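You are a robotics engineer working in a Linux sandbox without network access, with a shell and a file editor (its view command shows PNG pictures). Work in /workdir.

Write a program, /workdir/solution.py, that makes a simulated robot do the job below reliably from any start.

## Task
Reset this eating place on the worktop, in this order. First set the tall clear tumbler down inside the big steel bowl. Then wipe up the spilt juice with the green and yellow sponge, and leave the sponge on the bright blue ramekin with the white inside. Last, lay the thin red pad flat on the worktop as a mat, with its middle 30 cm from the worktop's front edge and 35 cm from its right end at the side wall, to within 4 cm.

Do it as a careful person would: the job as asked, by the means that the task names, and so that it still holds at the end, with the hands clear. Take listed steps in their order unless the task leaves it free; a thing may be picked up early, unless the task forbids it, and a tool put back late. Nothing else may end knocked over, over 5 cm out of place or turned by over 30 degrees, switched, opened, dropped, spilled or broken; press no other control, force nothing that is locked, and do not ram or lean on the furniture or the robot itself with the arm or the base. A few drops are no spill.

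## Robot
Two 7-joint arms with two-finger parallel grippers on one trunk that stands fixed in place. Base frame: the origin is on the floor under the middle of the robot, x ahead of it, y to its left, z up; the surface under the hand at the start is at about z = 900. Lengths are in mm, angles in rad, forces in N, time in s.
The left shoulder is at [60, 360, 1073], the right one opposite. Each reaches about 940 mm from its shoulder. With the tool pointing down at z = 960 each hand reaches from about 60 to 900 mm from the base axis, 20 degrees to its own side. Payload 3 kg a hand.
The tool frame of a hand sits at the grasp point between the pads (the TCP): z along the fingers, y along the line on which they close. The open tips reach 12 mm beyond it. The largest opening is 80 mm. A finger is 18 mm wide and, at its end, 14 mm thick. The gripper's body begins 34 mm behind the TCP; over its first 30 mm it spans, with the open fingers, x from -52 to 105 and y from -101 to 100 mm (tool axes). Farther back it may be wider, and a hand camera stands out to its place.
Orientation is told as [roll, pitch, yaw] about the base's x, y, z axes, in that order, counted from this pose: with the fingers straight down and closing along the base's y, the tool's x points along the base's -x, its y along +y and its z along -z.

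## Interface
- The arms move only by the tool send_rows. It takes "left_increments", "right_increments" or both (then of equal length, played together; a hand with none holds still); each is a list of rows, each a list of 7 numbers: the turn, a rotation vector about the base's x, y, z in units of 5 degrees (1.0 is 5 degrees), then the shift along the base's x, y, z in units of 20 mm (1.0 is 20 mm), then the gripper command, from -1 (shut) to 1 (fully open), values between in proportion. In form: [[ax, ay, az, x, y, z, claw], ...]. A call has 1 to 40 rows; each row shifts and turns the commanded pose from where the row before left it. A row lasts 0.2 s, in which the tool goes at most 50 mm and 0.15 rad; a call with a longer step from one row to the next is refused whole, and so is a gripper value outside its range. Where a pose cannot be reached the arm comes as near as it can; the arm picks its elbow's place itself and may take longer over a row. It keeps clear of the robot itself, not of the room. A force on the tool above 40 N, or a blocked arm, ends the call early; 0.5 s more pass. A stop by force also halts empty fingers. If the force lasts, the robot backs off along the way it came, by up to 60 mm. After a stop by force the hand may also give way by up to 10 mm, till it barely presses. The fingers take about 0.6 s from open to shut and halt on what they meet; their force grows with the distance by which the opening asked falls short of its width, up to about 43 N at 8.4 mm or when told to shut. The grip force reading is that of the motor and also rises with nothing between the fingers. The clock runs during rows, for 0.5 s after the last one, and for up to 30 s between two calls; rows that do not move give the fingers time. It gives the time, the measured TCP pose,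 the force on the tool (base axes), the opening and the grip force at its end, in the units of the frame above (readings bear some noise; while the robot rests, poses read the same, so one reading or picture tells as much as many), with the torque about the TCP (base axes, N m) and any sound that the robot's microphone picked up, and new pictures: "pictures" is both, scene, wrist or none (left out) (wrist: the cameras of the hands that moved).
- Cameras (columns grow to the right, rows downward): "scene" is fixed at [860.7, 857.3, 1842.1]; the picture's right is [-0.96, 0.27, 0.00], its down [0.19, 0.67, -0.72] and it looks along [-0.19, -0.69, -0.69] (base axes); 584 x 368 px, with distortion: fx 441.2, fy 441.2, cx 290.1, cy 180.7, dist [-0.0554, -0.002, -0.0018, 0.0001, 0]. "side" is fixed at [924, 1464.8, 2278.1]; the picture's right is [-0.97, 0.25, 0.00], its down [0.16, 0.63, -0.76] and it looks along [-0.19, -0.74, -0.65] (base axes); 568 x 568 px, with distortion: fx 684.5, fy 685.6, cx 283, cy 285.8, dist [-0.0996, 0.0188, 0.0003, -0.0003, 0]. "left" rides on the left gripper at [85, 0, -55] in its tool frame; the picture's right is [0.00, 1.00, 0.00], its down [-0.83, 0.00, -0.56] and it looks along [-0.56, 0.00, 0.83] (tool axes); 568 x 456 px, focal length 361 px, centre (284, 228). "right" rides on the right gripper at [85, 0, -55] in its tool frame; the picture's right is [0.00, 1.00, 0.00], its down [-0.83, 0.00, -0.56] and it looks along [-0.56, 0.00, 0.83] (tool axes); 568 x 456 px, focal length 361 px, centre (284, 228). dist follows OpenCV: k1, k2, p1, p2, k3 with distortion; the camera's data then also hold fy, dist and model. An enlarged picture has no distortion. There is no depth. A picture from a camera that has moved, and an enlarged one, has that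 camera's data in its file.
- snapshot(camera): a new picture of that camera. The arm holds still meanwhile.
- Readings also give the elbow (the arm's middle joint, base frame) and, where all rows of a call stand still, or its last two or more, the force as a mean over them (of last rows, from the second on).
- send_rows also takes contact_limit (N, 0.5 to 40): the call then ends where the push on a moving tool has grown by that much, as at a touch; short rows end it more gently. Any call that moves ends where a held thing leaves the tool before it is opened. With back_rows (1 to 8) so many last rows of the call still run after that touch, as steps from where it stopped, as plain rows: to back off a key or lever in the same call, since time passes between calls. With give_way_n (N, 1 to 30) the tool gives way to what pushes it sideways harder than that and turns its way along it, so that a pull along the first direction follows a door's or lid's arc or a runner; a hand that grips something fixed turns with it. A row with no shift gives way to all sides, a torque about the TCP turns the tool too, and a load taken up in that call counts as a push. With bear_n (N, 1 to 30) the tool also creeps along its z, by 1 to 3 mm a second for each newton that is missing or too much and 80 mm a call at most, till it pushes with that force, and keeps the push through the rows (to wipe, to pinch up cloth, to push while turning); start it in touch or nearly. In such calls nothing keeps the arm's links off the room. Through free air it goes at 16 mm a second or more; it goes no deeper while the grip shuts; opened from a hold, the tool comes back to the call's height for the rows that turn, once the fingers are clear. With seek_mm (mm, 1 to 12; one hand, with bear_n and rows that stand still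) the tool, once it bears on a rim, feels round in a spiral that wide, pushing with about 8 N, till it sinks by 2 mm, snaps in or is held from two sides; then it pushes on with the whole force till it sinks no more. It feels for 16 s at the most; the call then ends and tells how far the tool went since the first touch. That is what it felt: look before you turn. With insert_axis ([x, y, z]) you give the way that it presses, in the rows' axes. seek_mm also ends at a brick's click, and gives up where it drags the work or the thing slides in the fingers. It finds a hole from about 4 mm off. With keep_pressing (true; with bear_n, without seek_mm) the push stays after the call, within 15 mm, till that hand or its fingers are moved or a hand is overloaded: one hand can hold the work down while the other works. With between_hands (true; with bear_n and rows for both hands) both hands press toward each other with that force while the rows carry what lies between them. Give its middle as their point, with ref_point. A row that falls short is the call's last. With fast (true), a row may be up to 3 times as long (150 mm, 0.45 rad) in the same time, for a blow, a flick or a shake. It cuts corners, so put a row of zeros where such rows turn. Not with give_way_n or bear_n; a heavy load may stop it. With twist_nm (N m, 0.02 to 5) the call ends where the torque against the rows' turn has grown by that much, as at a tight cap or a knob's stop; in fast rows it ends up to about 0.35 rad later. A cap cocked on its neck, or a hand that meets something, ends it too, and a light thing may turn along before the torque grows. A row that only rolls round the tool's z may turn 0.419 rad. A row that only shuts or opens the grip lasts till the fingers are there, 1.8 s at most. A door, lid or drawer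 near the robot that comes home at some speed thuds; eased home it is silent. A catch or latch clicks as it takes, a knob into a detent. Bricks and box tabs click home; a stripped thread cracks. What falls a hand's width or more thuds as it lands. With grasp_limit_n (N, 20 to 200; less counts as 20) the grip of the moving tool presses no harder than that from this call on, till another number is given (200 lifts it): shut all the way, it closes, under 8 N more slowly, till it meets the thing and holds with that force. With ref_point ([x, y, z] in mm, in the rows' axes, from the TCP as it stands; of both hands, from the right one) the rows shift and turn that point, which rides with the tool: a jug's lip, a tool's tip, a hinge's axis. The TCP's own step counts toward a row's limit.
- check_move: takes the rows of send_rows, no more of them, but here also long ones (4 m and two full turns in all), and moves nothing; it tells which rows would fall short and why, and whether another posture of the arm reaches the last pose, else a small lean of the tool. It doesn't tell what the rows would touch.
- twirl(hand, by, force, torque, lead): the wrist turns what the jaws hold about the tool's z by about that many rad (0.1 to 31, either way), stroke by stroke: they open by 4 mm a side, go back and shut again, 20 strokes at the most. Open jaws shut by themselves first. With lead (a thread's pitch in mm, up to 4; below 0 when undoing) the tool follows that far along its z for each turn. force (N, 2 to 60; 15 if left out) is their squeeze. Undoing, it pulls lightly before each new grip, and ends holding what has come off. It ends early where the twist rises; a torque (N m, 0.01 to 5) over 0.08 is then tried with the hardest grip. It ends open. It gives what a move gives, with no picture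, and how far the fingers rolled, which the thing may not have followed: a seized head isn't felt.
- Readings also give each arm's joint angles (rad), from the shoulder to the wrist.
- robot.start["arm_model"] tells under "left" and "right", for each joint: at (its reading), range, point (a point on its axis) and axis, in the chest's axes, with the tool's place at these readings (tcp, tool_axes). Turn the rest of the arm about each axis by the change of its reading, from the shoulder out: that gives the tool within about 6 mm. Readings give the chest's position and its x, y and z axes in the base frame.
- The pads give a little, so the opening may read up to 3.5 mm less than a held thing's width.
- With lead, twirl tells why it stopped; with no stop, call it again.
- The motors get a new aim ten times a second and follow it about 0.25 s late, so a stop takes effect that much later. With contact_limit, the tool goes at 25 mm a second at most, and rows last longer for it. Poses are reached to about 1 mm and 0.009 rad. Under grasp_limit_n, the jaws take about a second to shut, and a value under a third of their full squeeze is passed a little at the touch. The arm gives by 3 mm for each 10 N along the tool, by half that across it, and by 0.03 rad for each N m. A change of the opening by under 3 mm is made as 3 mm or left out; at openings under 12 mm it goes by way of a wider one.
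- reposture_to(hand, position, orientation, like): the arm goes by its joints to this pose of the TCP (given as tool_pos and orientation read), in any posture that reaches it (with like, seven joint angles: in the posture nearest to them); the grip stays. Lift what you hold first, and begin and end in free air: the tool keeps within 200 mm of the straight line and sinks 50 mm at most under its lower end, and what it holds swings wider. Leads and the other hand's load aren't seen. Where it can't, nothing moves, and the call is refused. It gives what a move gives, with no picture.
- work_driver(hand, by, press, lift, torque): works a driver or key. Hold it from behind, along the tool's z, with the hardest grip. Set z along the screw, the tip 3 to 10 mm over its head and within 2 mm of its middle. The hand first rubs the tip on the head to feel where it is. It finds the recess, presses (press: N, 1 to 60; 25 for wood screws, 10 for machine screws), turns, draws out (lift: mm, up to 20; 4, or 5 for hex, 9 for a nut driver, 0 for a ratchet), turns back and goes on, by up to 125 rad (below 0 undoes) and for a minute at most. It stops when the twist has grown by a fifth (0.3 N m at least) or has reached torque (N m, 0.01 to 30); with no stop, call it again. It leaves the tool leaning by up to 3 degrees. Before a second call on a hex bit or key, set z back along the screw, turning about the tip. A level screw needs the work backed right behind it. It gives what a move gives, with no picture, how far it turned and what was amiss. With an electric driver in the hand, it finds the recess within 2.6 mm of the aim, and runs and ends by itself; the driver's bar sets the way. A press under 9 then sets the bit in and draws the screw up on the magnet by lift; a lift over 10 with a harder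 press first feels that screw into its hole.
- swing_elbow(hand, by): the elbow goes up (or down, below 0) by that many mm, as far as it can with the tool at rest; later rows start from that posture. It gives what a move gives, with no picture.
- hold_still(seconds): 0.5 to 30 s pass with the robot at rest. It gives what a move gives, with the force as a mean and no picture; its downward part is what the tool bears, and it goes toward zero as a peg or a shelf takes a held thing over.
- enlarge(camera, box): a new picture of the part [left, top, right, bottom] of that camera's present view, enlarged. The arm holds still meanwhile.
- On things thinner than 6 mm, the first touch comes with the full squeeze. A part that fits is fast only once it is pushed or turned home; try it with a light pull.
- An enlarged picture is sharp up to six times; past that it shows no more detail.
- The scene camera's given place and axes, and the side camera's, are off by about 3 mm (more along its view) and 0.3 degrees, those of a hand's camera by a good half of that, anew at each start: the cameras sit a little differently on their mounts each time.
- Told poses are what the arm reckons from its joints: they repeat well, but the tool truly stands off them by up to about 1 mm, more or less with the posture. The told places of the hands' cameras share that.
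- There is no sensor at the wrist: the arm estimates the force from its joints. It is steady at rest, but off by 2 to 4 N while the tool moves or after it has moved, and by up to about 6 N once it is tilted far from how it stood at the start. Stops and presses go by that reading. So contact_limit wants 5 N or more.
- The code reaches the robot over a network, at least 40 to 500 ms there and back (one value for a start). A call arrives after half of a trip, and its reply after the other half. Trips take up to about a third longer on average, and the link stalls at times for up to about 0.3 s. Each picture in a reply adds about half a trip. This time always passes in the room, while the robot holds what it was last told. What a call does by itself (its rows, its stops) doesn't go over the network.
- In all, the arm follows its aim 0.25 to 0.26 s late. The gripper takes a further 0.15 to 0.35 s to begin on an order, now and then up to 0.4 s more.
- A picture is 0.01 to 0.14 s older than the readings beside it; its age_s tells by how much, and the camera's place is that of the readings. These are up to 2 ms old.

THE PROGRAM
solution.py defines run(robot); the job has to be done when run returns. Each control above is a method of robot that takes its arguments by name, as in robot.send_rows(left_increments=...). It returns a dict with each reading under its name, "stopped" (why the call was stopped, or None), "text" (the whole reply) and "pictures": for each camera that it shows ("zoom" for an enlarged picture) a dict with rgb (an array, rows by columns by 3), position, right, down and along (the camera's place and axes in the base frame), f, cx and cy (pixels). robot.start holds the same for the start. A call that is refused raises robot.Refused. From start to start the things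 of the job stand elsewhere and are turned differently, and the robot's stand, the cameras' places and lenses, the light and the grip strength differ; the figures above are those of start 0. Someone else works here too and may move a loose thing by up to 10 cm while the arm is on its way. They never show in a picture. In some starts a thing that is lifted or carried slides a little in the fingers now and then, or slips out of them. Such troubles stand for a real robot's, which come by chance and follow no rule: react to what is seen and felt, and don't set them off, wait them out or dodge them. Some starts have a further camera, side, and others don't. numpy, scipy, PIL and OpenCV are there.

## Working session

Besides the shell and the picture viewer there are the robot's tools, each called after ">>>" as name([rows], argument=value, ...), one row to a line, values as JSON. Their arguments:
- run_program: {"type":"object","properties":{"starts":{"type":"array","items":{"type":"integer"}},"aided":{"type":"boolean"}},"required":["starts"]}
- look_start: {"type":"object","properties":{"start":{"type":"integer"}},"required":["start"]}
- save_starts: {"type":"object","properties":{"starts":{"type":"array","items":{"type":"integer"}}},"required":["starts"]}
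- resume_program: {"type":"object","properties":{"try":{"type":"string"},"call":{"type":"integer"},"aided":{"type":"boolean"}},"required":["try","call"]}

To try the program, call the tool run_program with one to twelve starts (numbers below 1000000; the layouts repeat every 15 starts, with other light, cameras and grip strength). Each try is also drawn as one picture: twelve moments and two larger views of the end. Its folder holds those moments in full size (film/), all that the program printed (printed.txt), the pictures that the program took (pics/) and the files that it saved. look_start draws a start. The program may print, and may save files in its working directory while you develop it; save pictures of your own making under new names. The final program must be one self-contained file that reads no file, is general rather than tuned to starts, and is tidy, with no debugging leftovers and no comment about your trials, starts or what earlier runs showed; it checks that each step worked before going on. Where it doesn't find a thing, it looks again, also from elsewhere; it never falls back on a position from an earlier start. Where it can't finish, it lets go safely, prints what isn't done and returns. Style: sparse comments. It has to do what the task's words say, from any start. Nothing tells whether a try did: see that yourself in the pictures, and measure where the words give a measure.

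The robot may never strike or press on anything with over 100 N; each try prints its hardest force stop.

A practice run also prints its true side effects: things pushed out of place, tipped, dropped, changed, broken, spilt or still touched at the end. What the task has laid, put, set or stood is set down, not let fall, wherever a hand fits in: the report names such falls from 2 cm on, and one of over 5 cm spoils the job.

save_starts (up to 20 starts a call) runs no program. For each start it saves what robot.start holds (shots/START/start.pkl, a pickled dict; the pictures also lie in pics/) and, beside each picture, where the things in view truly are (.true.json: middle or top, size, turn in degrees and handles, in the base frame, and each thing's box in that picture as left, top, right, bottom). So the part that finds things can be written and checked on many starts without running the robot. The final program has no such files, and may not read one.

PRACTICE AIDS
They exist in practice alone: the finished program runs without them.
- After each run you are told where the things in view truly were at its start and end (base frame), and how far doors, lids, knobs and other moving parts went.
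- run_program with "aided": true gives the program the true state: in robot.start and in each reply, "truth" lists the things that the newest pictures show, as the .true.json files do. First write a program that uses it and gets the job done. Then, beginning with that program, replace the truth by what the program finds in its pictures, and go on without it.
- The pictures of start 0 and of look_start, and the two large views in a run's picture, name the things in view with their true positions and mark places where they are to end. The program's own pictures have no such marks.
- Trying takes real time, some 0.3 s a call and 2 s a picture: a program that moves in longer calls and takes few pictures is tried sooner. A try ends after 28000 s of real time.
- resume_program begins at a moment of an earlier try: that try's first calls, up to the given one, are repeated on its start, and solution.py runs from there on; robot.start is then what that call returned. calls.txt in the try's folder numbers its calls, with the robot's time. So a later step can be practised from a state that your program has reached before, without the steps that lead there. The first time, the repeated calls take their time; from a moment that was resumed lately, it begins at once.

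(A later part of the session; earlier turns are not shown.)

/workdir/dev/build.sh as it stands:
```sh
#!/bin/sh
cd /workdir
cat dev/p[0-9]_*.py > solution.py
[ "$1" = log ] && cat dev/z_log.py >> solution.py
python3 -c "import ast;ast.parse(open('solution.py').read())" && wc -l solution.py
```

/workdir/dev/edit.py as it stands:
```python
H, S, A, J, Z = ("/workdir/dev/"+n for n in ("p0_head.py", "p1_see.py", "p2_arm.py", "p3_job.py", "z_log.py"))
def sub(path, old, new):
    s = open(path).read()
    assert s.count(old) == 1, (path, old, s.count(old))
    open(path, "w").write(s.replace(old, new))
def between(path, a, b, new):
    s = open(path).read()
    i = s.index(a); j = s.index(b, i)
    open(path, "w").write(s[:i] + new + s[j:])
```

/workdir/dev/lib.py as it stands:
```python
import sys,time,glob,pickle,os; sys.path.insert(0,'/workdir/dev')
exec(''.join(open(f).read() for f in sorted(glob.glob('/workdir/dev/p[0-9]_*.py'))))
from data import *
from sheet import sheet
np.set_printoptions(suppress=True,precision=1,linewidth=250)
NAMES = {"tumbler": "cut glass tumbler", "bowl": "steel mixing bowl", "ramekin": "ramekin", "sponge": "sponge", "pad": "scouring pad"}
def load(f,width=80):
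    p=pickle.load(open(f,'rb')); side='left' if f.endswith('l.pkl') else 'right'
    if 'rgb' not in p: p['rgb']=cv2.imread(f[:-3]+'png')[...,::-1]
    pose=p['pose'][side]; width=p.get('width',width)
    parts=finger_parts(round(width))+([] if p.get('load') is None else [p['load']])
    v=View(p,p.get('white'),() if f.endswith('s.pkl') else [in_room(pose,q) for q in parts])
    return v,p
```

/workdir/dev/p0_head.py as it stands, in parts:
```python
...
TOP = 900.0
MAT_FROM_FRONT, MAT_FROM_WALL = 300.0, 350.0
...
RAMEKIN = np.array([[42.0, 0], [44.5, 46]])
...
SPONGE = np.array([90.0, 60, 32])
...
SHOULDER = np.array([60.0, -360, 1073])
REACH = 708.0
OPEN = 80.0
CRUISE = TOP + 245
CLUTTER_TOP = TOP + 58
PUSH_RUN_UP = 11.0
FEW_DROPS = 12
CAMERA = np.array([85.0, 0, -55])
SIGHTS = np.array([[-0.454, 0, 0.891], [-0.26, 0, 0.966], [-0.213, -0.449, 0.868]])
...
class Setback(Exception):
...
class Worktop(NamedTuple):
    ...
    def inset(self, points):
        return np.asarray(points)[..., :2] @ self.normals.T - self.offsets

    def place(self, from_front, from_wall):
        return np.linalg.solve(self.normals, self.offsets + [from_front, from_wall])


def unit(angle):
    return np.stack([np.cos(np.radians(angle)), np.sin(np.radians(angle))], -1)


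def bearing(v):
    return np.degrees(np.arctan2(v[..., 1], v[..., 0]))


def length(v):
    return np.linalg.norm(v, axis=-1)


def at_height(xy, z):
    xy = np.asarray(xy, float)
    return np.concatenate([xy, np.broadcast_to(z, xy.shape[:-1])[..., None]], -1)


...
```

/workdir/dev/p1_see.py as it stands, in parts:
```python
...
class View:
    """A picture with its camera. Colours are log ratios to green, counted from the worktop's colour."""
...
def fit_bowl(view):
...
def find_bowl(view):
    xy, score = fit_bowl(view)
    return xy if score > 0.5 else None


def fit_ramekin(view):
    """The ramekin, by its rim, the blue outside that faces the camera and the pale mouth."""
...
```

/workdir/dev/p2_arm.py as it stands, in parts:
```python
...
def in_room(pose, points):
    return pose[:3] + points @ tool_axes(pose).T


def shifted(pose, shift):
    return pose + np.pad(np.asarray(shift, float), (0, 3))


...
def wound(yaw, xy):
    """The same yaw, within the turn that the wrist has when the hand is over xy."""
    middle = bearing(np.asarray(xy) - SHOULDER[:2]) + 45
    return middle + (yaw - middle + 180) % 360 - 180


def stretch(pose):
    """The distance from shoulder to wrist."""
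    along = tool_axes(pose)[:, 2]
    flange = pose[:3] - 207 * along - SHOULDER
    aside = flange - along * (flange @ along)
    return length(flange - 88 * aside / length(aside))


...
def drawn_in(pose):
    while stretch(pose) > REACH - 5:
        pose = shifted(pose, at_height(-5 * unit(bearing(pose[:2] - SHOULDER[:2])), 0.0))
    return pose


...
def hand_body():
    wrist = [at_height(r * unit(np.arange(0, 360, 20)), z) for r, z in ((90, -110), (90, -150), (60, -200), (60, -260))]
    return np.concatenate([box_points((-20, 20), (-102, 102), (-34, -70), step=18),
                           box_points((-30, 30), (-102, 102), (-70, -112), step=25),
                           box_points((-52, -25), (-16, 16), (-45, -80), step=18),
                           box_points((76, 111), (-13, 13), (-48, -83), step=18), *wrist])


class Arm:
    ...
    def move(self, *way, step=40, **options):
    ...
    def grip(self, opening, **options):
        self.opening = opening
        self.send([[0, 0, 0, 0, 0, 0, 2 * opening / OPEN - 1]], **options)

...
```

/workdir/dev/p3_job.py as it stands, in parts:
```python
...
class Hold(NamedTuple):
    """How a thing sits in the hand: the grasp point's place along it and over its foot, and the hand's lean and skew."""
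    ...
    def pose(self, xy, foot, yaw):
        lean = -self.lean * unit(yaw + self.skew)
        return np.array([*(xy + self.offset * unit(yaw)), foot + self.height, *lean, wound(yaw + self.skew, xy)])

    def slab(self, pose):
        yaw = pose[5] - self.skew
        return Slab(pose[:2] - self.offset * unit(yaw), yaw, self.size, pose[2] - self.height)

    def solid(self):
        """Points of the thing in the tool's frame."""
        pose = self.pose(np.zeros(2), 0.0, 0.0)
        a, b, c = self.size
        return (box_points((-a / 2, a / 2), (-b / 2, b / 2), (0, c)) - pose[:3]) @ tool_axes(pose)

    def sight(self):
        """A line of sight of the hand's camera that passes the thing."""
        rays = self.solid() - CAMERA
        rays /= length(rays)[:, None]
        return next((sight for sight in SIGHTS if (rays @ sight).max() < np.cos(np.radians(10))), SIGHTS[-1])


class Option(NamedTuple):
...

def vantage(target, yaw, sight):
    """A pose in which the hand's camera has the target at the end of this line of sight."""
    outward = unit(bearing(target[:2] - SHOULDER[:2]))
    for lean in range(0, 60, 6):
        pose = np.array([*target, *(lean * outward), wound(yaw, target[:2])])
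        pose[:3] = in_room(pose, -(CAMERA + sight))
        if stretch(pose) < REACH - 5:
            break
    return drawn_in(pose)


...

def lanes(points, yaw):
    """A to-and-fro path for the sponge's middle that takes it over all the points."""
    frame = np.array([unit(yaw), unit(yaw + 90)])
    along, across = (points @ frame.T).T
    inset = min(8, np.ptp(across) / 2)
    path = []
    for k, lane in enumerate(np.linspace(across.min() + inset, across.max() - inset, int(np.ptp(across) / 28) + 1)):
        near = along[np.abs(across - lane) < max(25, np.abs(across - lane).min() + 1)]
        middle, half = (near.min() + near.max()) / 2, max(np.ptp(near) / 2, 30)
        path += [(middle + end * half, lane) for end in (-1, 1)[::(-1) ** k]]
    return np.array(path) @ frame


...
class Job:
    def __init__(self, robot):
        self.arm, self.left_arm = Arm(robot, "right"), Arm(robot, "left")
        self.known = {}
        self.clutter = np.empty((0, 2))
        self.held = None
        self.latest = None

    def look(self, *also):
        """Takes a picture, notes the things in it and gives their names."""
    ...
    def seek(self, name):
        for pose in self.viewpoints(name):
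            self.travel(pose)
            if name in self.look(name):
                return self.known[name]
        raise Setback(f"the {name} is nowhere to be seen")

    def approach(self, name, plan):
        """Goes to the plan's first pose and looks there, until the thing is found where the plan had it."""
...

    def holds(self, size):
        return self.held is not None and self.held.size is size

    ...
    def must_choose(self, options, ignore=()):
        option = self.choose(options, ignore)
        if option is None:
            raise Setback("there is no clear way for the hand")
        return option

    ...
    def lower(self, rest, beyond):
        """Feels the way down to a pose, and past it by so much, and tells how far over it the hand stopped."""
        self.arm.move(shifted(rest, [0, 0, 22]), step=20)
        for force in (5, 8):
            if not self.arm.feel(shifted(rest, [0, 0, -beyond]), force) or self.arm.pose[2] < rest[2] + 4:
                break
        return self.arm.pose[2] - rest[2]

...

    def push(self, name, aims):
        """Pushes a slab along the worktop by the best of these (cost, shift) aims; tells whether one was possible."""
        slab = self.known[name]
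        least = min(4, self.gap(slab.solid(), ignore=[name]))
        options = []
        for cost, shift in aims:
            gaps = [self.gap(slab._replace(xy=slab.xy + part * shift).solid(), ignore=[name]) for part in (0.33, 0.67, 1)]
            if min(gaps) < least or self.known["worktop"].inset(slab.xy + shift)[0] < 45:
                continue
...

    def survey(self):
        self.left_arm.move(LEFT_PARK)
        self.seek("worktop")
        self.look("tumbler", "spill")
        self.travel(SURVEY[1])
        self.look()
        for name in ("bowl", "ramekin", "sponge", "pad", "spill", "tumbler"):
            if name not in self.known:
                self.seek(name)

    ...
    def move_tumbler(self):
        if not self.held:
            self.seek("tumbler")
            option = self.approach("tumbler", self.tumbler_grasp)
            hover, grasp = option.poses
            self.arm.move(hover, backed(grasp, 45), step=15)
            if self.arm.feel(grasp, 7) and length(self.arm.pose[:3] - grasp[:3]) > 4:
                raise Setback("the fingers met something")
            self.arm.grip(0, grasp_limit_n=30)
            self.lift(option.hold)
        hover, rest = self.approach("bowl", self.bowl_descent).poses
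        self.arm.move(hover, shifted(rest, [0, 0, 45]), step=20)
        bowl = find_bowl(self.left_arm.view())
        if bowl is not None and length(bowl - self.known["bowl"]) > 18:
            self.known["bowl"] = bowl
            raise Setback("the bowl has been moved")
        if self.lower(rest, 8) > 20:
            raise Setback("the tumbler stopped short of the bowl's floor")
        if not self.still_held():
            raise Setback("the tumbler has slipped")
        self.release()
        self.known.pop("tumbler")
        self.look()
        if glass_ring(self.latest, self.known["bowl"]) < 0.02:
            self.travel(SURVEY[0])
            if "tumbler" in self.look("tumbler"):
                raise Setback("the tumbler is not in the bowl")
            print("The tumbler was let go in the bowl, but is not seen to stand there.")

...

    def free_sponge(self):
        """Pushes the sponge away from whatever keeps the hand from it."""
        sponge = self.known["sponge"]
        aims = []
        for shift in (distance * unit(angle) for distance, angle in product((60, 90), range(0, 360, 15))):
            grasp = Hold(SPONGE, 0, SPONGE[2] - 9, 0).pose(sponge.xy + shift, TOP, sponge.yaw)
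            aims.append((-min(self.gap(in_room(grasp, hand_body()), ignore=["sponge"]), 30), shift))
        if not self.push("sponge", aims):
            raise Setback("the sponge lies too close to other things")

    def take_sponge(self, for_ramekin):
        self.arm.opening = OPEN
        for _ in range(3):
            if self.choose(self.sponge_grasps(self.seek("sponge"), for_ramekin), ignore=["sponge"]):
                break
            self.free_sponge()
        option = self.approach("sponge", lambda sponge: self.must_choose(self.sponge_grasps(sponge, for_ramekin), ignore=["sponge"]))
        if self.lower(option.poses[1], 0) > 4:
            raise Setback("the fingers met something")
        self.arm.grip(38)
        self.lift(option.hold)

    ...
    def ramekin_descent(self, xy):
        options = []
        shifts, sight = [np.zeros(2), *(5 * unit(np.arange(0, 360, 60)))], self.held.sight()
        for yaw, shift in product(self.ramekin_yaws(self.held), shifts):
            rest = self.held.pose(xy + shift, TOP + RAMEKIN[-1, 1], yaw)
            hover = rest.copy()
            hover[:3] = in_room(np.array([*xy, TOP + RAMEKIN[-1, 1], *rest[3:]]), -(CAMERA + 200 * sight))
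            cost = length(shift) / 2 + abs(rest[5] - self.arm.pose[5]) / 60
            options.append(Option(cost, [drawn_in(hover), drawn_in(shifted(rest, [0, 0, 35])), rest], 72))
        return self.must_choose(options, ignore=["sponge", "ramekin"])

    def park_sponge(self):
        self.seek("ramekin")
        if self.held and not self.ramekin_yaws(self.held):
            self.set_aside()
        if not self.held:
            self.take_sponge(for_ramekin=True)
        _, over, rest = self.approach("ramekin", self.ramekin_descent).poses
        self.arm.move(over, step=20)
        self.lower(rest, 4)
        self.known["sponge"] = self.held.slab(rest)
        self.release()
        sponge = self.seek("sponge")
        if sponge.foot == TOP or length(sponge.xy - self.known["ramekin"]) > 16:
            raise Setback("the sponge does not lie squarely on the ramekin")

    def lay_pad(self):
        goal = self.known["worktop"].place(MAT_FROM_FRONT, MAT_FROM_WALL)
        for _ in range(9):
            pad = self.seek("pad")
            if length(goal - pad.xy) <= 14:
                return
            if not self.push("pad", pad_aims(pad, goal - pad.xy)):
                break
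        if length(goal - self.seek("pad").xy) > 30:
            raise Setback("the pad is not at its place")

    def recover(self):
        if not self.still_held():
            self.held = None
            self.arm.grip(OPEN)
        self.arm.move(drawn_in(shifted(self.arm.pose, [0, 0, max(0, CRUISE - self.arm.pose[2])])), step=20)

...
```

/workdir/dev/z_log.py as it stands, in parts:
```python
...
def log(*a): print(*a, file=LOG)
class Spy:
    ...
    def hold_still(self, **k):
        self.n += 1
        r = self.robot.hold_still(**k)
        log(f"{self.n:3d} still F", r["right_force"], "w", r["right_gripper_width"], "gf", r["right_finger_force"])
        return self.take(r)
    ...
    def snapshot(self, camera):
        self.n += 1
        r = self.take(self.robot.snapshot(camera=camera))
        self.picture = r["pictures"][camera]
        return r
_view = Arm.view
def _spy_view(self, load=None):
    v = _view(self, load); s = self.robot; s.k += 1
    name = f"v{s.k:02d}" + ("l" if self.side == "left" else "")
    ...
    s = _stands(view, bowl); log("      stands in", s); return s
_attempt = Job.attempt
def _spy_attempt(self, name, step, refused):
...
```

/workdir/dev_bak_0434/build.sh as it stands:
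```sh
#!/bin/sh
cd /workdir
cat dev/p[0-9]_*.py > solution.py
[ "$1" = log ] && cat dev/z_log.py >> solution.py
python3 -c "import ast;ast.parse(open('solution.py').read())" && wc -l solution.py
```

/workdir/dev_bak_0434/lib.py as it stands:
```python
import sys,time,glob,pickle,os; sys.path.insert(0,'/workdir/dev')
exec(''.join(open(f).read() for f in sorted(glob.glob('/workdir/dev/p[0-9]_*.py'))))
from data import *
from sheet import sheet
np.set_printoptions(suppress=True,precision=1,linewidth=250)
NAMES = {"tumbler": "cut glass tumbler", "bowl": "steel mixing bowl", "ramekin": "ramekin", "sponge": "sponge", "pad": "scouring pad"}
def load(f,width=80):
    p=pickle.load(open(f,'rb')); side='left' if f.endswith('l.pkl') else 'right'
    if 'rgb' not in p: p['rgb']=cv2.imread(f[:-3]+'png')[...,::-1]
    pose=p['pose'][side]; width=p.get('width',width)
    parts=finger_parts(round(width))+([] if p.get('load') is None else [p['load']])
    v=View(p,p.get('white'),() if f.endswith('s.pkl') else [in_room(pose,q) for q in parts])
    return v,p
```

```bash
cd /workdir/dev; python3 - <<'EOF'
from edit import *
between(J, "def vantage(target, yaw, sight):", "def lanes(points, yaw):", '''def sighting(pose, target, sight):
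    """The pose, shifted till the hand's camera has the target at the end of this line of sight."""
    return shifted(pose, target - in_room(pose, CAMERA + sight))


def vantage(target, yaw, sight):
    outward = unit(bearing(target[:2] - SHOULDER[:2]))
    poses = [sighting(np.array([*target, *(lean * outward), wound(yaw, target[:2])]), target, sight) for lean in range(0, 60, 6)]
    return drawn_in(next((pose for pose in poses if stretch(pose) < REACH - 5), poses[-1]))


''')
between(J, "    def push(self, name, aims):", "    def survey(self):", '''    def drag_plan(self, name, slab, aims):
        least = min(4, self.gap(slab.solid(), ignore=[name]) - 1)
        options = []
        for cost, aim in aims:
            gap = min(self.gap(slab._replace(xy=xy).solid(), ignore=[name]) for xy in np.linspace(slab.xy, aim, 6)[1:])
            if gap < least or self.known["worktop"].inset(aim)[0] < 45:
                continue
            for offset, lean, skew in product((0, 1 / 6, -1 / 6), (0, 20, 35, 50), range(0, 360, 30)):
                hold = Hold(slab.size, offset * slab.size[0], slab.size[2] + unit(lean) @ [12, 9], lean, skew)
                start, end = (hold.pose(xy, TOP, slab.yaw) for xy in (slab.xy, aim))
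                end[5] = start[5]
                hover = drawn_in(sighting(start, at_height(slab.xy, TOP), 260 * SIGHTS[0]))
                extra = max(0, 12 - gap) + 20 * abs(offset) + lean / 8 + abs(start[5] - self.arm.pose[5]) / 60
                options.append(Option(cost + extra, [hover, shifted(start, [0, 0, 50]), start, end], DRAG_OPENING, hold))
        return self.must_choose(options, ignore=[name])

    def drag(self, name, aims):
        """Presses the fingertips on a slab and slides it along the worktop to the best of these (cost, place) aims."""
        option = self.approach(name, lambda slab: self.drag_plan(name, slab, aims))
        _, over, start, end = option.poses
        self.arm.opening = DRAG_OPENING
        self.arm.move(over, step=25)
        stopped_over = self.lower(start, 6)
        if -5 < stopped_over < 4:
            self.arm.move(shifted(end, [0, 0, stopped_over]), step=10, bear_n=6, insert_axis=[0, 0, -1])
            self.known[name] = option.hold.slab(end)
        self.arm.move(shifted(self.arm.pose, [0, 0, 25]), step=10)
        self.arm.opening = OPEN

''')
sub(H, "PUSH_RUN_UP = 11.0\n", "")
sub(H, "OPEN = 80.0\n", "OPEN, DRAG_OPENING = 80.0, 20.0\n")
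between(J, "    def free_sponge(self):", "    def take_sponge(", '''    def free_sponge(self):
        """Slides the sponge away from whatever keeps the hand from it."""
        sponge = self.known["sponge"]
        aims = []
        for distance, angle in product((40, 70, 100), range(0, 360, 30)):
            aim = sponge.xy + distance * unit(angle)
            grasp = Hold(SPONGE, 0, SPONGE[2] - 9, 0).pose(aim, TOP, sponge.yaw)
            aims.append((distance / 20 - min(self.gap(in_room(grasp, hand_body()), ignore=["sponge"]), 30), aim))
        self.drag("sponge", sorted(aims, key=lambda aim: aim[0])[:12])

''')
between(J, "    def lay_pad(self):", "    def recover(self):", '''    def lay_pad(self):
        goal = self.known["worktop"].place(MAT_FROM_FRONT, MAT_FROM_WALL)
        asides = [(0, 0), *product((12, 24, 100), range(0, 360, 45))]
        aims = [(distance, goal + distance * unit(angle)) for distance, angle in asides]
        for drags in range(5):
            if length(goal - self.seek("pad").xy) <= (14 if drags < 3 else 30):
                return
            self.drag("pad", aims)
        raise Setback("the pad is not at its place")

''')
sub(J, '''            hover = rest.copy()
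            hover[:3] = in_room(np.array([*xy, TOP + RAMEKIN[-1, 1], *rest[3:]]), -(CAMERA + 200 * sight))
''', '''            hover = sighting(rest, at_height(xy, TOP + RAMEKIN[-1, 1]), 200 * sight)
''')
sub(J, '''        self.lower(rest, 4)
        self.known["sponge"]''', '''        if self.lower(rest, 14) < -12:
            raise Setback("the ramekin is not under the sponge")
        self.known["sponge"]''')
sub(J, '''            self.arm.grip(0, grasp_limit_n=30)''', '''            expected = self.known["tumbler"]
            if "tumbler" in self.look("tumbler") and length(self.known["tumbler"] - expected) > 12:
                self.arm.move(hover, step=15)
                raise Setback("the tumbler has been moved")
            self.arm.grip(0, grasp_limit_n=30)''')
sub(Z, '''        log(f"{self.n:3d} still F", r["right_force"],''', '''        log(f"{self.n:3d} still F", r["right_force"], "M", r["right_moment"],''')
EOF
cat > t_fixed.py <<'EOF'
from lib import *
import json
for s in range(40):
    st=pickle.load(open(f'/workdir/shots/{s}/start.pkl','rb'))
    T={}
    for f in glob.glob(f'/workdir/shots/{s}/pics/*.true.json'):
        d=json.load(open(f)); d=d if isinstance(d,list) else d.get('things',d)
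        for t in d: T[t['name']]=t
    v=View(st['pictures']['scene']); t0=time.time()
    r,sr=fit_ramekin(v); b,sb=fit_bowl(v)
    print(s, None if r is None else r-T['ramekin']['centre'][:2], round(sr,2), b-T['steel mixing bowl']['centre'][:2], round(sb,2))
EOF
python3 t_fixed.py; cd ..; sh dev/build.sh log
```

```text
0 [-2.   2.8] 0.36 [-0.   1.7] 0.65
1 [-2.2 -2.5] 0.49 [-2.3 -5.3] 0.56
2 [-7.2  0.3] 0.34 [-3.3 -2.7] 0.74
3 [ 1.4 -9.1] 0.51 [ -0. -12.] 0.76
4 [-4.3  2.8] 0.59 [-4.7 -2.3] 0.72
5 [-4.4 -2.8] 0.57 [-5.7 -5.3] 0.61
6 [-3.6  4.9] 0.59 [0.7 2.7] 0.72
7 [ 3.4 -6.7] 0.55 [  2.  -10.3] 0.72
8 [-4.8 -2.5] 0.35 [-2.  -3.7] 0.7
9 [-6.   4.1] 0.52 [-7.  2.] 0.66
10 [-2.9 -2. ] 0.38 [-4.3 -2.3] 0.72
11 [ 1.1 -8.8] 0.54 [  1. -10.] 0.8
12 [-1.9  1.2] 0.36 [-0.  -5.3] 0.72
13 [-5.   4.1] 0.52 [-4.3  2.3] 0.7
14 [-6.3 -3.3] 0.57 [-6. -5.] 0.79
15 None 0.0 [ -1.7 -10. ] 0.72
16 [1.8 9.8] 0.41 [4.  4.7] 0.71
17 [1.9 7.3] 0.39 [3.7 2.7] 0.73
18 [ 0.9 -4.8] 0.59 [ 0.7 -7. ] 0.77
19 [ 5.6 -2.5] 0.48 [ 7.7 -5.7] 0.76
20 [ 6.8 -3.8] 0.58 [ 5.7 -5.3] 0.72
21 [1.5 0.1] 0.62 [ 1.3 -2.7] 0.77
22 [ 3.1 -0.5] 0.57 [ 2.  -3.3] 0.78
23 [-1.9 -5.9] 0.49 [-4. -9.] 0.64
24 [-2.2 -6.4] 0.38 [ 0.7 -7.7] 0.82
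25 [ 3.  -9.2] 0.4 [ 0.  -9.7] 0.68
26 [ 6.7 -0.3] 0.53 [ 4.7 -1. ] 0.82
27 [-0.9 -5.6] 0.61 [-4.3 -7. ] 0.72
28 [-9.1 -8.2] 0.53 [ -8.  -10.7] 0.79
29 [-1.3 -7.6] 0.52 [ -1.7 -10.3] 0.65
30 [-6.6 -7.6] 0.31 [-6.  -7.7] 0.68
31 [1.8 2.3] 0.34 [-0.7  0.7] 0.77
32 [3.5 5.2] 0.43 [2. 1.] 0.66
33 [-2.9  5.4] 0.55 [-0.3  2.7] 0.7
34 [-0.1  8. ] 0.38 [3.  3.3] 0.75
35 [-3.3 -4.6] 0.59 [-5.  -7.7] 0.76
36 [-8.8 -7.9] 0.62 [-5.7 -6. ] 0.7
37 [-2.   5.1] 0.59 [-1.3  1.7] 0.75
38 [ -2.6 -12.6] 0.49 [-6. -8.] 0.64
39 [  1.2 -10.9] 0.33 [-6.3 -5. ] 0.62
1104 solution.py
```

```bash
cd /workdir/dev; python3 - <<'EOF'
from edit import *
sub(J, '''        self.arm, self.left_arm = Arm(robot, "right"), Arm(robot, "left")
        self.known = {}
''', '''        self.robot = robot
        self.arm, self.left_arm = Arm(robot, "right"), Arm(robot, "left")
        self.known = {}
        self.alarms = []
''')
sub(J, '''    def holds(self, size):''', '''    def confirm(self, name, find):
        """Checks with the other cameras that a thing which the hand's load hides has not been moved."""
        for view in (self.left_arm.view(), View(self.robot.snapshot(camera="scene")["pictures"]["scene"])):
            xy = find(view)
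            if xy is not None and all(length(xy - place) > 22 for place in [self.known[name], *self.alarms]):
                self.alarms.append(xy)
                self.known[name] = xy
                raise Setback(f"the {name} has been moved")

    def holds(self, size):''')
sub(J, '''        bowl = find_bowl(self.left_arm.view())
        if bowl is not None and length(bowl - self.known["bowl"]) > 18:
            self.known["bowl"] = bowl
            raise Setback("the bowl has been moved")
''', '''        self.confirm("bowl", find_bowl)
''')
sub(J, '''        if self.lower(rest, 14) < -12:
            raise Setback("the ramekin is not under the sponge")
''', '''        stopped_over = self.lower(rest, 14)
        self.confirm("ramekin", find_ramekin)
        if stopped_over < -12:
            raise Setback("the ramekin is not under the sponge")
''')
sub(Z, '''        self.picture = r["pictures"][camera]
''', '''        self.picture = r["pictures"][camera]
        if camera == "scene":
            name = f"v{self.k:02d}s"; cv2.imwrite(name + ".png", self.picture["rgb"][..., ::-1])
            pickle.dump(dict({a: b for a, b in self.picture.items() if a != "rgb"}, truth=dict(self.truth), pose={"right": np.zeros(6)}), open(name + ".pkl", "wb"))
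''')
sub(Z, "_attempt = Job.attempt", '''_confirm = Job.confirm
def _spy_confirm(self, name, find):
    def f(view):
        xy, s = (fit_bowl if name == "bowl" else fit_ramekin)(view); log("      confirm", name, None if xy is None else xy - self.known[name], round(s, 2)); return find(view)
    return _confirm(self, name, f)
Job.confirm = _spy_confirm
_attempt = Job.attempt''')
EOF
cd ..; sh dev/build.sh log
```

```text
1123 solution.py
```

>>> run_program(starts=[3,10,38,4,6,7,11,12,14,24], aided=true)

```text
start 3: the program ran to its end; ended at 198 s after 118 calls; force stops 4, the hardest at 40 N; side effects: none; picture: runs/014_start3/film.png
truly, at the start (base frame, mm): cut glass tumbler middle [764.0, -226.0, 959.0], turned -38.0 degrees; steel mixing bowl middle [504.0, 157.0, 953.0], turned -179.0 degrees; sponge middle [461.0, -49.0, 916.0]; ramekin middle [733.0, -39.0, 923.0], turned -170.0 degrees; scouring pad middle [606.0, -412.0, 905.0], turned -128.0 degrees; right end of the worktop top [965.0, -320.0, 900.0], turned -90.0 degrees; oil bottle cap middle [820.0, 285.0, 1113.0], turned -80.0 degrees; yellow egg separator middle [720.0, 138.0, 944.0], turned -115.0 degrees; oil bottle middle [820.0, 285.0, 1009.0], turned -80.0 degrees; clean floral bowl middle [730.0, 160.0, 928.0], turned -90.0 degrees; salt pot middle [700.0, 285.0, 920.0], turned -90.0 degrees; lemon juice jug middle [715.0, 395.0, 940.0], turned 110.0 degrees
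truly, at the end (base frame, mm): cut glass tumbler middle [504.0, 154.0, 962.0], turned 0.0 degrees; steel mixing bowl middle [504.0, 157.0, 953.0], turned -179.0 degrees; sponge middle [616.0, -213.0, 916.0]; ramekin middle [733.0, -39.0, 923.0], turned -170.0 degrees; scouring pad middle [606.0, -412.0, 905.0], turned -128.0 degrees; right end of the worktop top [965.0, -320.0, 900.0], turned -90.0 degrees
truly, parts that move: dial turns from 0 (shut) to 355 (open) degrees: 0 at the start, 0 to 0 on the way, 0 at the end; kitchen scale tare button slides from 0 (shut) to 2 (open) mm: -0 at the start, -0 to -0 on the way, -0 at the end
wipe up the juice: stopped in row 11 (right hand): the force on the tool passed its limit at 40 N (the readings are from after the stop); the commanded pose is now the measured one
wipe up the juice: stopped in row 10 (right hand): the force on the tool passed its limit at 40 N (the readings are from after the stop); the commanded pose is now the measured one
wipe up the juice: stopped in row 10 (right hand): the force on the tool passed its limit at 40 N (the readings are from after the stop); the commanded pose is now the measured one
wipe up the juice: stopped in row 11 (right hand): the force on the tool passed its limit at 40 N (the readings are from after the stop); the commanded pose is now the measured one
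wipe up the juice: stopped in row 9 (right hand): the arm was blocked (forearm on something outside); the commanded pose is now the measured one
take the hand clear: stopped in row 2 (right hand): the arm was blocked (forearm on something outside); the commanded pose is now the measured one
Not done: wipe up the juice; leave the sponge on the ramekin; lay the pad in its place

start 10: the program ran to its end; ended at 259 s after 150 calls; force stops 5, the hardest at 40 N; side effects: none; picture: runs/014_start10/film.png
truly, at the start (base frame, mm): cut glass tumbler middle [778.0, -183.0, 959.0], turned -123.0 degrees; steel mixing bowl middle [562.0, 175.0, 953.0], turned -90.0 degrees; sponge middle [571.0, -15.0, 916.0]; ramekin middle [750.0, 20.0, 923.0], turned -90.0 degrees; scouring pad middle [555.0, -437.0, 905.0], turned -32.0 degrees; right end of the worktop top [1015.0, -320.0, 900.0], turned -90.0 degrees; yellow egg separator middle [770.0, 138.0, 944.0], turned -115.0 degrees; clean floral bowl middle [780.0, 160.0, 928.0], turned -90.0 degrees
truly, at the end (base frame, mm): cut glass tumbler middle [562.0, 172.0, 962.0], turned -90.0 degrees; steel mixing bowl middle [562.0, 175.0, 953.0], turned -90.0 degrees; sponge middle [753.0, 19.0, 962.0]; ramekin middle [750.0, 20.0, 923.0], turned -90.0 degrees; scouring pad middle [751.0, -198.0, 905.0], turned -31.0 degrees; right end of the worktop top [1015.0, -320.0, 900.0], turned -90.0 degrees
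truly, parts that move: dial turns from 0 (shut) to 355 (open) degrees: 0 at the start, 0 to 0 on the way, 0 at the end; kitchen scale tare button slides from 0 (shut) to 2 (open) mm: -0 at the start, -0 to -0 on the way, -0 at the end
lay the pad in its place: stopped in row 27 (right hand): the force on the tool passed its limit at 40 N (the readings are from after the stop); the commanded pose is now the measured one
lay the pad in its place: stopped in row 8 (right hand): the force on the tool passed its limit at 40 N (the readings are from after the stop); the commanded pose is now the measured one
lay the pad in its place: stopped in row 4 (right hand): the force on the tool passed its limit at 40 N (the readings are from after the stop); the commanded pose is now the measured one
lay the pad in its place: stopped in row 4 (right hand): the force on the tool passed its limit at 40 N (the readings are from after the stop); the commanded pose is now the measured one
All done.

start 38: the program ran to its end; ended at 194 s after 115 calls; force stops 1, the hardest at 40 N; side effects: none; picture: runs/014_start38/film.png
truly, at the start (base frame, mm): cut glass tumbler middle [811.0, -203.0, 959.0], turned -128.0 degrees; steel mixing bowl middle [530.0, 170.0, 953.0], turned -90.0 degrees; sponge middle [535.0, 6.0, 916.0]; ramekin middle [700.0, 20.0, 923.0], turned -90.0 degrees; scouring pad middle [484.0, -248.0, 905.0], turned 3.0 degrees; right end of the worktop top [965.0, -320.0, 900.0], turned -90.0 degrees; oil bottle cap middle [820.0, 285.0, 1113.0], turned -80.0 degrees; yellow egg separator middle [720.0, 138.0, 944.0], turned -115.0 degrees; salt pot middle [700.0, 285.0, 920.0], turned -90.0 degrees; clean floral bowl middle [730.0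, 160.0, 928.0], turned -90.0 degrees; oil bottle middle [820.0, 285.0, 1009.0], turned -80.0 degrees; lemon juice jug middle [715.0, 395.0, 940.0], turned 110.0 degrees
truly, at the end (base frame, mm): cut glass tumbler middle [528.0, 167.0, 962.0], turned -91.0 degrees; steel mixing bowl middle [530.0, 170.0, 953.0], turned -90.0 degrees; sponge middle [699.0, 17.0, 962.0]; ramekin middle [700.0, 20.0, 923.0], turned -90.0 degrees; scouring pad middle [691.0, -188.0, 905.0], turned 0.0 degrees; right end of the worktop top [965.0, -320.0, 900.0], turned -90.0 degrees
truly, parts that move: dial turns from 0 (shut) to 355 (open) degrees: 0 at the start, 0 to 0 on the way, 0 at the end; kitchen scale tare button slides from 0 (shut) to 2 (open) mm: -0 at the start, -0 to -0 on the way, -0 at the end
lay the pad in its place: stopped in row 16 (right hand): the force on the tool passed its limit at 40 N (the readings are from after the stop); the commanded pose is now the measured one
All done.

start 4: the program ran to its end; ended at 251 s after 142 calls; force stops 2, the hardest at 40 N; side effects: none; picture: runs/014_start4/film.png
truly, at the start (base frame, mm): cut glass tumbler middle [881.0, -288.0, 959.0], turned 40.0 degrees; steel mixing bowl middle [580.0, 170.0, 953.0], turned -90.0 degrees; sponge middle [548.0, -54.0, 916.0]; ramekin middle [750.0, 20.0, 923.0], turned -90.0 degrees; scouring pad middle [548.0, -359.0, 905.0], turned 143.0 degrees; right end of the worktop top [1015.0, -320.0, 900.0], turned -90.0 degrees; yellow egg separator middle [770.0, 138.0, 944.0], turned -115.0 degrees; clean floral bowl middle [780.0, 160.0, 928.0], turned -90.0 degrees; oil bottle cap middle [870.0, 285.0, 1113.0], turned -80.0 degrees;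 salt pot middle [750.0, 285.0, 920.0], turned -90.0 degrees
truly, at the end (base frame, mm): cut glass tumbler middle [580.0, 168.0, 962.0], turned 81.0 degrees; steel mixing bowl middle [580.0, 170.0, 953.0], turned -90.0 degrees; sponge middle [753.0, 16.0, 967.0]; ramekin middle [750.0, 20.0, 923.0], turned -90.0 degrees; scouring pad middle [752.0, -201.0, 905.0], turned 144.0 degrees; right end of the worktop top [1015.0, -320.0, 900.0], turned -90.0 degrees
truly, parts that move: dial turns from 0 (shut) to 355 (open) degrees: 0 at the start, 0 to 0 on the way, 0 at the end; kitchen scale tare button slides from 0 (shut) to 2 (open) mm: -0 at the start, -0 to -0 on the way, -0 at the end
lay the pad in its place: stopped in row 11 (right hand): the force on the tool passed its limit at 40 N (the readings are from after the stop); the commanded pose is now the measured one
lay the pad in its place: stopped in row 15 (right hand): the force on the tool passed its limit at 40 N (the readings are from after the stop); the commanded pose is now the measured one
All done.

start 6: the program ran to its end; ended at 258 s after 146 calls; force stops 4, the hardest at 40 N; side effects: none; picture: runs/014_start6/film.png
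truly, at the start (base frame, mm): cut glass tumbler middle [705.0, -389.0, 959.0], turned -168.0 degrees; steel mixing bowl middle [530.0, 120.0, 953.0], turned -90.0 degrees; sponge middle [603.0, -92.0, 916.0]; ramekin middle [766.0, -111.0, 923.0], turned -170.0 degrees; scouring pad middle [536.0, -400.0, 905.0], turned -2.0 degrees; right end of the worktop top [965.0, -370.0, 900.0], turned -90.0 degrees; oil bottle cap middle [820.0, 235.0, 1113.0], turned -80.0 degrees; yellow egg separator middle [720.0, 88.0, 944.0], turned -115.0 degrees; clean floral bowl middle [730.0, 110.0, 928.0], turned -90.0 degrees; salt pot middle [700.0, 235.0, 920.0], turned -90.0 degrees; oil bottle middle [820.0, 235.0, 1009.0], turned -80.0 degrees
truly, at the end (base frame, mm): cut glass tumbler middle [528.0, 124.0, 962.0], turned -114.0 degrees; steel mixing bowl middle [530.0, 120.0, 953.0], turned -90.0 degrees; sponge middle [767.0, -115.0, 962.0]; ramekin middle [766.0, -111.0, 923.0], turned -170.0 degrees; scouring pad middle [693.0, -253.0, 905.0], turned -1.0 degrees; right end of the worktop top [965.0, -370.0, 900.0], turned -90.0 degrees
truly, parts that move: dial turns from 0 (shut) to 355 (open) degrees: 0 at the start, 0 to 0 on the way, 0 at the end; kitchen scale tare button slides from 0 (shut) to 2 (open) mm: -0 at the start, -0 to -0 on the way, -0 at the end
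lay the pad in its place: stopped in row 3 (right hand): the force on the tool passed its limit at 40 N (the readings are from after the stop); the commanded pose is now the measured one
lay the pad in its place: stopped in row 5 (right hand): the force on the tool passed its limit at 40 N (the readings are from after the stop); the commanded pose is now the measured one
lay the pad in its place: stopped in row 5 (right hand): the force on the tool passed its limit at 40 N (the readings are from after the stop); the commanded pose is now the measured one
lay the pad in its place: stopped in row 5 (right hand): the force on the tool passed its limit at 40 N (the readings are from after the stop); the commanded pose is now the measured one
All done.

start 7: the program ran to its end; ended at 258 s after 136 calls; force stops 1, the hardest at 40 N; side effects: none; picture: runs/014_start7/film.png
truly, at the start (base frame, mm): cut glass tumbler middle [826.0, -238.0, 959.0], turned 76.0 degrees; steel mixing bowl middle [580.0, 170.0, 953.0], turned -90.0 degrees; sponge middle [541.0, -8.0, 916.0]; ramekin middle [849.0, -34.0, 923.0], turned -88.0 degrees; scouring pad middle [520.0, -264.0, 905.0], turned 66.0 degrees; right end of the worktop top [1015.0, -320.0, 900.0], turned -90.0 degrees; yellow egg separator middle [770.0, 138.0, 944.0], turned -115.0 degrees; oil bottle cap middle [870.0, 285.0, 1113.0], turned -80.0 degrees; clean floral bowl middle [780.0, 160.0, 928.0], turned -90.0 degrees; salt pot middle [750.0, 285.0, 920.0], turned -90.0 degrees
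truly, at the end (base frame, mm): cut glass tumbler middle [578.0, 167.0, 962.0], turned 114.0 degrees; steel mixing bowl middle [580.0, 170.0, 953.0], turned -90.0 degrees; sponge middle [848.0, -37.0, 962.0]; ramekin middle [849.0, -34.0, 923.0], turned -88.0 degrees; scouring pad middle [742.0, -200.0, 905.0], turned 66.0 degrees; right end of the worktop top [1015.0, -320.0, 900.0], turned -90.0 degrees
truly, parts that move: dial turns from 0 (shut) to 355 (open) degrees: 0 at the start, 0 to 0 on the way, 0 at the end; kitchen scale tare button slides from 0 (shut) to 2 (open) mm: -0 at the start, -0 to -0 on the way, -0 at the end
lay the pad in its place: stopped in row 24 (right hand): the force on the tool passed its limit at 40 N (the readings are from after the stop); the commanded pose is now the measured one
All done.

start 11: the program ran to its end; ended at 235 s after 112 calls; force stops 0; side effects: none; picture: runs/014_start11/film.png
truly, at the start (base frame, mm): cut glass tumbler middle [889.0, -309.0, 959.0], turned -7.0 degrees; steel mixing bowl middle [615.0, 205.0, 953.0], turned 83.0 degrees; sponge middle [553.0, -23.0, 916.0]; ramekin middle [801.0, -28.0, 923.0], turned -127.0 degrees; scouring pad middle [641.0, -410.0, 905.0], turned -43.0 degrees; right end of the worktop top [1065.0, -320.0, 900.0], turned -90.0 degrees; oil bottle cap middle [920.0, 285.0, 1113.0], turned -80.0 degrees; yellow egg separator middle [820.0, 138.0, 944.0], turned -115.0 degrees
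truly, at the end (base frame, mm): cut glass tumbler middle [619.0, 204.0, 962.0], turned 35.0 degrees; steel mixing bowl middle [615.0, 205.0, 953.0], turned 83.0 degrees; sponge middle [802.0, -27.0, 962.0]; ramekin middle [801.0, -28.0, 923.0], turned -127.0 degrees; scouring pad middle [797.0, -205.0, 905.0], turned -43.0 degrees; right end of the worktop top [1065.0, -320.0, 900.0], turned -90.0 degrees
truly, parts that move: dial turns from 0 (shut) to 355 (open) degrees: 0 at the start, 0 to 0 on the way, 0 at the end; kitchen scale tare button slides from 0 (shut) to 2 (open) mm: -0 at the start, -0 to -0 on the way, -0 at the end
All done.

start 12: the program ran to its end; ended at 249 s after 151 calls; force stops 4, the hardest at 40 N; side effects: none; picture: runs/014_start12/film.png
truly, at the start (base frame, mm): cut glass tumbler middle [796.0, -183.0, 959.0], turned 41.0 degrees; steel mixing bowl middle [492.0, 163.0, 953.0], turned 10.0 degrees; sponge middle [497.0, -56.0, 916.0]; ramekin middle [700.0, 20.0, 923.0], turned -90.0 degrees; scouring pad middle [512.0, -352.0, 905.0], turned -26.0 degrees; right end of the worktop top [965.0, -320.0, 900.0], turned -90.0 degrees; yellow egg separator middle [720.0, 138.0, 944.0], turned -115.0 degrees; oil bottle cap middle [820.0, 285.0, 1113.0], turned -80.0 degrees; clean floral bowl middle [730.0, 160.0, 928.0], turned -90.0 degrees; salt pot middle [700.0, 285.0, 920.0], turned -90.0 degrees; oil bottle middle [820.0, 285.0, 1009.0], turned -80.0 degrees; lemon juice jug middle [715.0, 395.0, 940.0], turned 110.0 degrees
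truly, at the end (base frame, mm): cut glass tumbler middle [491.0, 167.0, 962.0], turned 77.0 degrees; steel mixing bowl middle [492.0, 163.0, 953.0], turned 10.0 degrees; sponge middle [708.0, 13.0, 962.0]; ramekin middle [700.0, 20.0, 923.0], turned -90.0 degrees; scouring pad middle [702.0, -201.0, 905.0], turned -25.0 degrees; right end of the worktop top [965.0, -320.0, 900.0], turned -90.0 degrees
truly, parts that move: dial turns from 0 (shut) to 355 (open) degrees: 0 at the start, 0 to 0 on the way, 0 at the end; kitchen scale tare button slides from 0 (shut) to 2 (open) mm: -0 at the start, -0 to -0 on the way, -0 at the end
lay the pad in its place: stopped in row 3 (right hand): the force on the tool passed its limit at 40 N (the readings are from after the stop); the commanded pose is now the measured one
lay the pad in its place: stopped in row 14 (right hand): the force on the tool passed its limit at 40 N (the readings are from after the stop); the commanded pose is now the measured one
lay the pad in its place: stopped in row 5 (right hand): the force on the tool passed its limit at 40 N (the readings are from after the stop); the commanded pose is now the measured one
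lay the pad in its place: stopped in row 11 (right hand): the force on the tool passed its limit at 40 N (the readings are from after the stop); the commanded pose is now the measured one
All done.

start 14: the program ran to its end; ended at 195 s after 113 calls; force stops 0; side effects: none; picture: runs/014_start14/film.png
truly, at the start (base frame, mm): cut glass tumbler middle [959.0, -193.0, 959.0], turned -116.0 degrees; steel mixing bowl middle [598.0, 156.0, 953.0], turned 4.0 degrees; sponge middle [587.0, -32.0, 916.0]; ramekin middle [791.0, -42.0, 923.0], turned 90.0 degrees; scouring pad middle [816.0, -328.0, 905.0], turned 12.0 degrees; right end of the worktop top [1065.0, -320.0, 900.0], turned -90.0 degrees; oil bottle cap middle [920.0, 285.0, 1113.0], turned -80.0 degrees; yellow egg separator middle [820.0, 138.0, 944.0], turned -115.0 degrees
truly, at the end (base frame, mm): cut glass tumbler middle [599.0, 154.0, 962.0], turned -83.0 degrees; steel mixing bowl middle [598.0, 156.0, 953.0], turned 4.0 degrees; sponge middle [792.0, -40.0, 962.0]; ramekin middle [791.0, -42.0, 923.0], turned 90.0 degrees; scouring pad middle [805.0, -196.0, 905.0], turned 13.0 degrees; right end of the worktop top [1065.0, -320.0, 900.0], turned -90.0 degrees
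truly, parts that move: dial turns from 0 (shut) to 355 (open) degrees: 0 at the start, 0 to 0 on the way, 0 at the end; kitchen scale tare button slides from 0 (shut) to 2 (open) mm: -0 at the start, -0 to -0 on the way, -0 at the end
All done.

start 24: the program ran to its end; ended at 235 s after 128 calls; force stops 1, the hardest at 40 N; side effects: none; picture: runs/014_start24/film.png
truly, at the start (base frame, mm): cut glass tumbler middle [803.0, -354.0, 959.0], turned 80.0 degrees; steel mixing bowl middle [503.0, 247.0, 953.0], turned 164.0 degrees; sponge middle [455.0, -89.0, 916.0]; ramekin middle [700.0, -30.0, 923.0], turned -90.0 degrees; scouring pad middle [467.0, -474.0, 905.0], turned -49.0 degrees; right end of the worktop top [965.0, -370.0, 900.0], turned -90.0 degrees; oil bottle cap middle [820.0, 235.0, 1113.0], turned -80.0 degrees; yellow egg separator middle [720.0, 88.0, 944.0], turned -115.0 degrees; clean floral bowl middle [730.0, 110.0, 928.0], turned -90.0 degrees; salt pot middle [700.0, 235.0, 920.0], turned -90.0 degrees
truly, at the end (base frame, mm): cut glass tumbler middle [501.0, 246.0, 962.0], turned 134.0 degrees; steel mixing bowl middle [503.0, 247.0, 953.0], turned 164.0 degrees; sponge middle [699.0, -35.0, 962.0]; ramekin middle [700.0, -30.0, 923.0], turned -90.0 degrees; scouring pad middle [702.0, -251.0, 905.0], turned -50.0 degrees; right end of the worktop top [965.0, -370.0, 900.0], turned -90.0 degrees
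truly, parts that move: dial turns from 0 (shut) to 355 (open) degrees: 0 at the start, 0 to 0 on the way, 0 at the end; kitchen scale tare button slides from 0 (shut) to 2 (open) mm: -0 at the start, -0 to -0 on the way, -0 at the end
lay the pad in its place: stopped in row 17 (right hand): the force on the tool passed its limit at 40 N (the readings are from after the stop); the commanded pose is now the measured one
All done.
```

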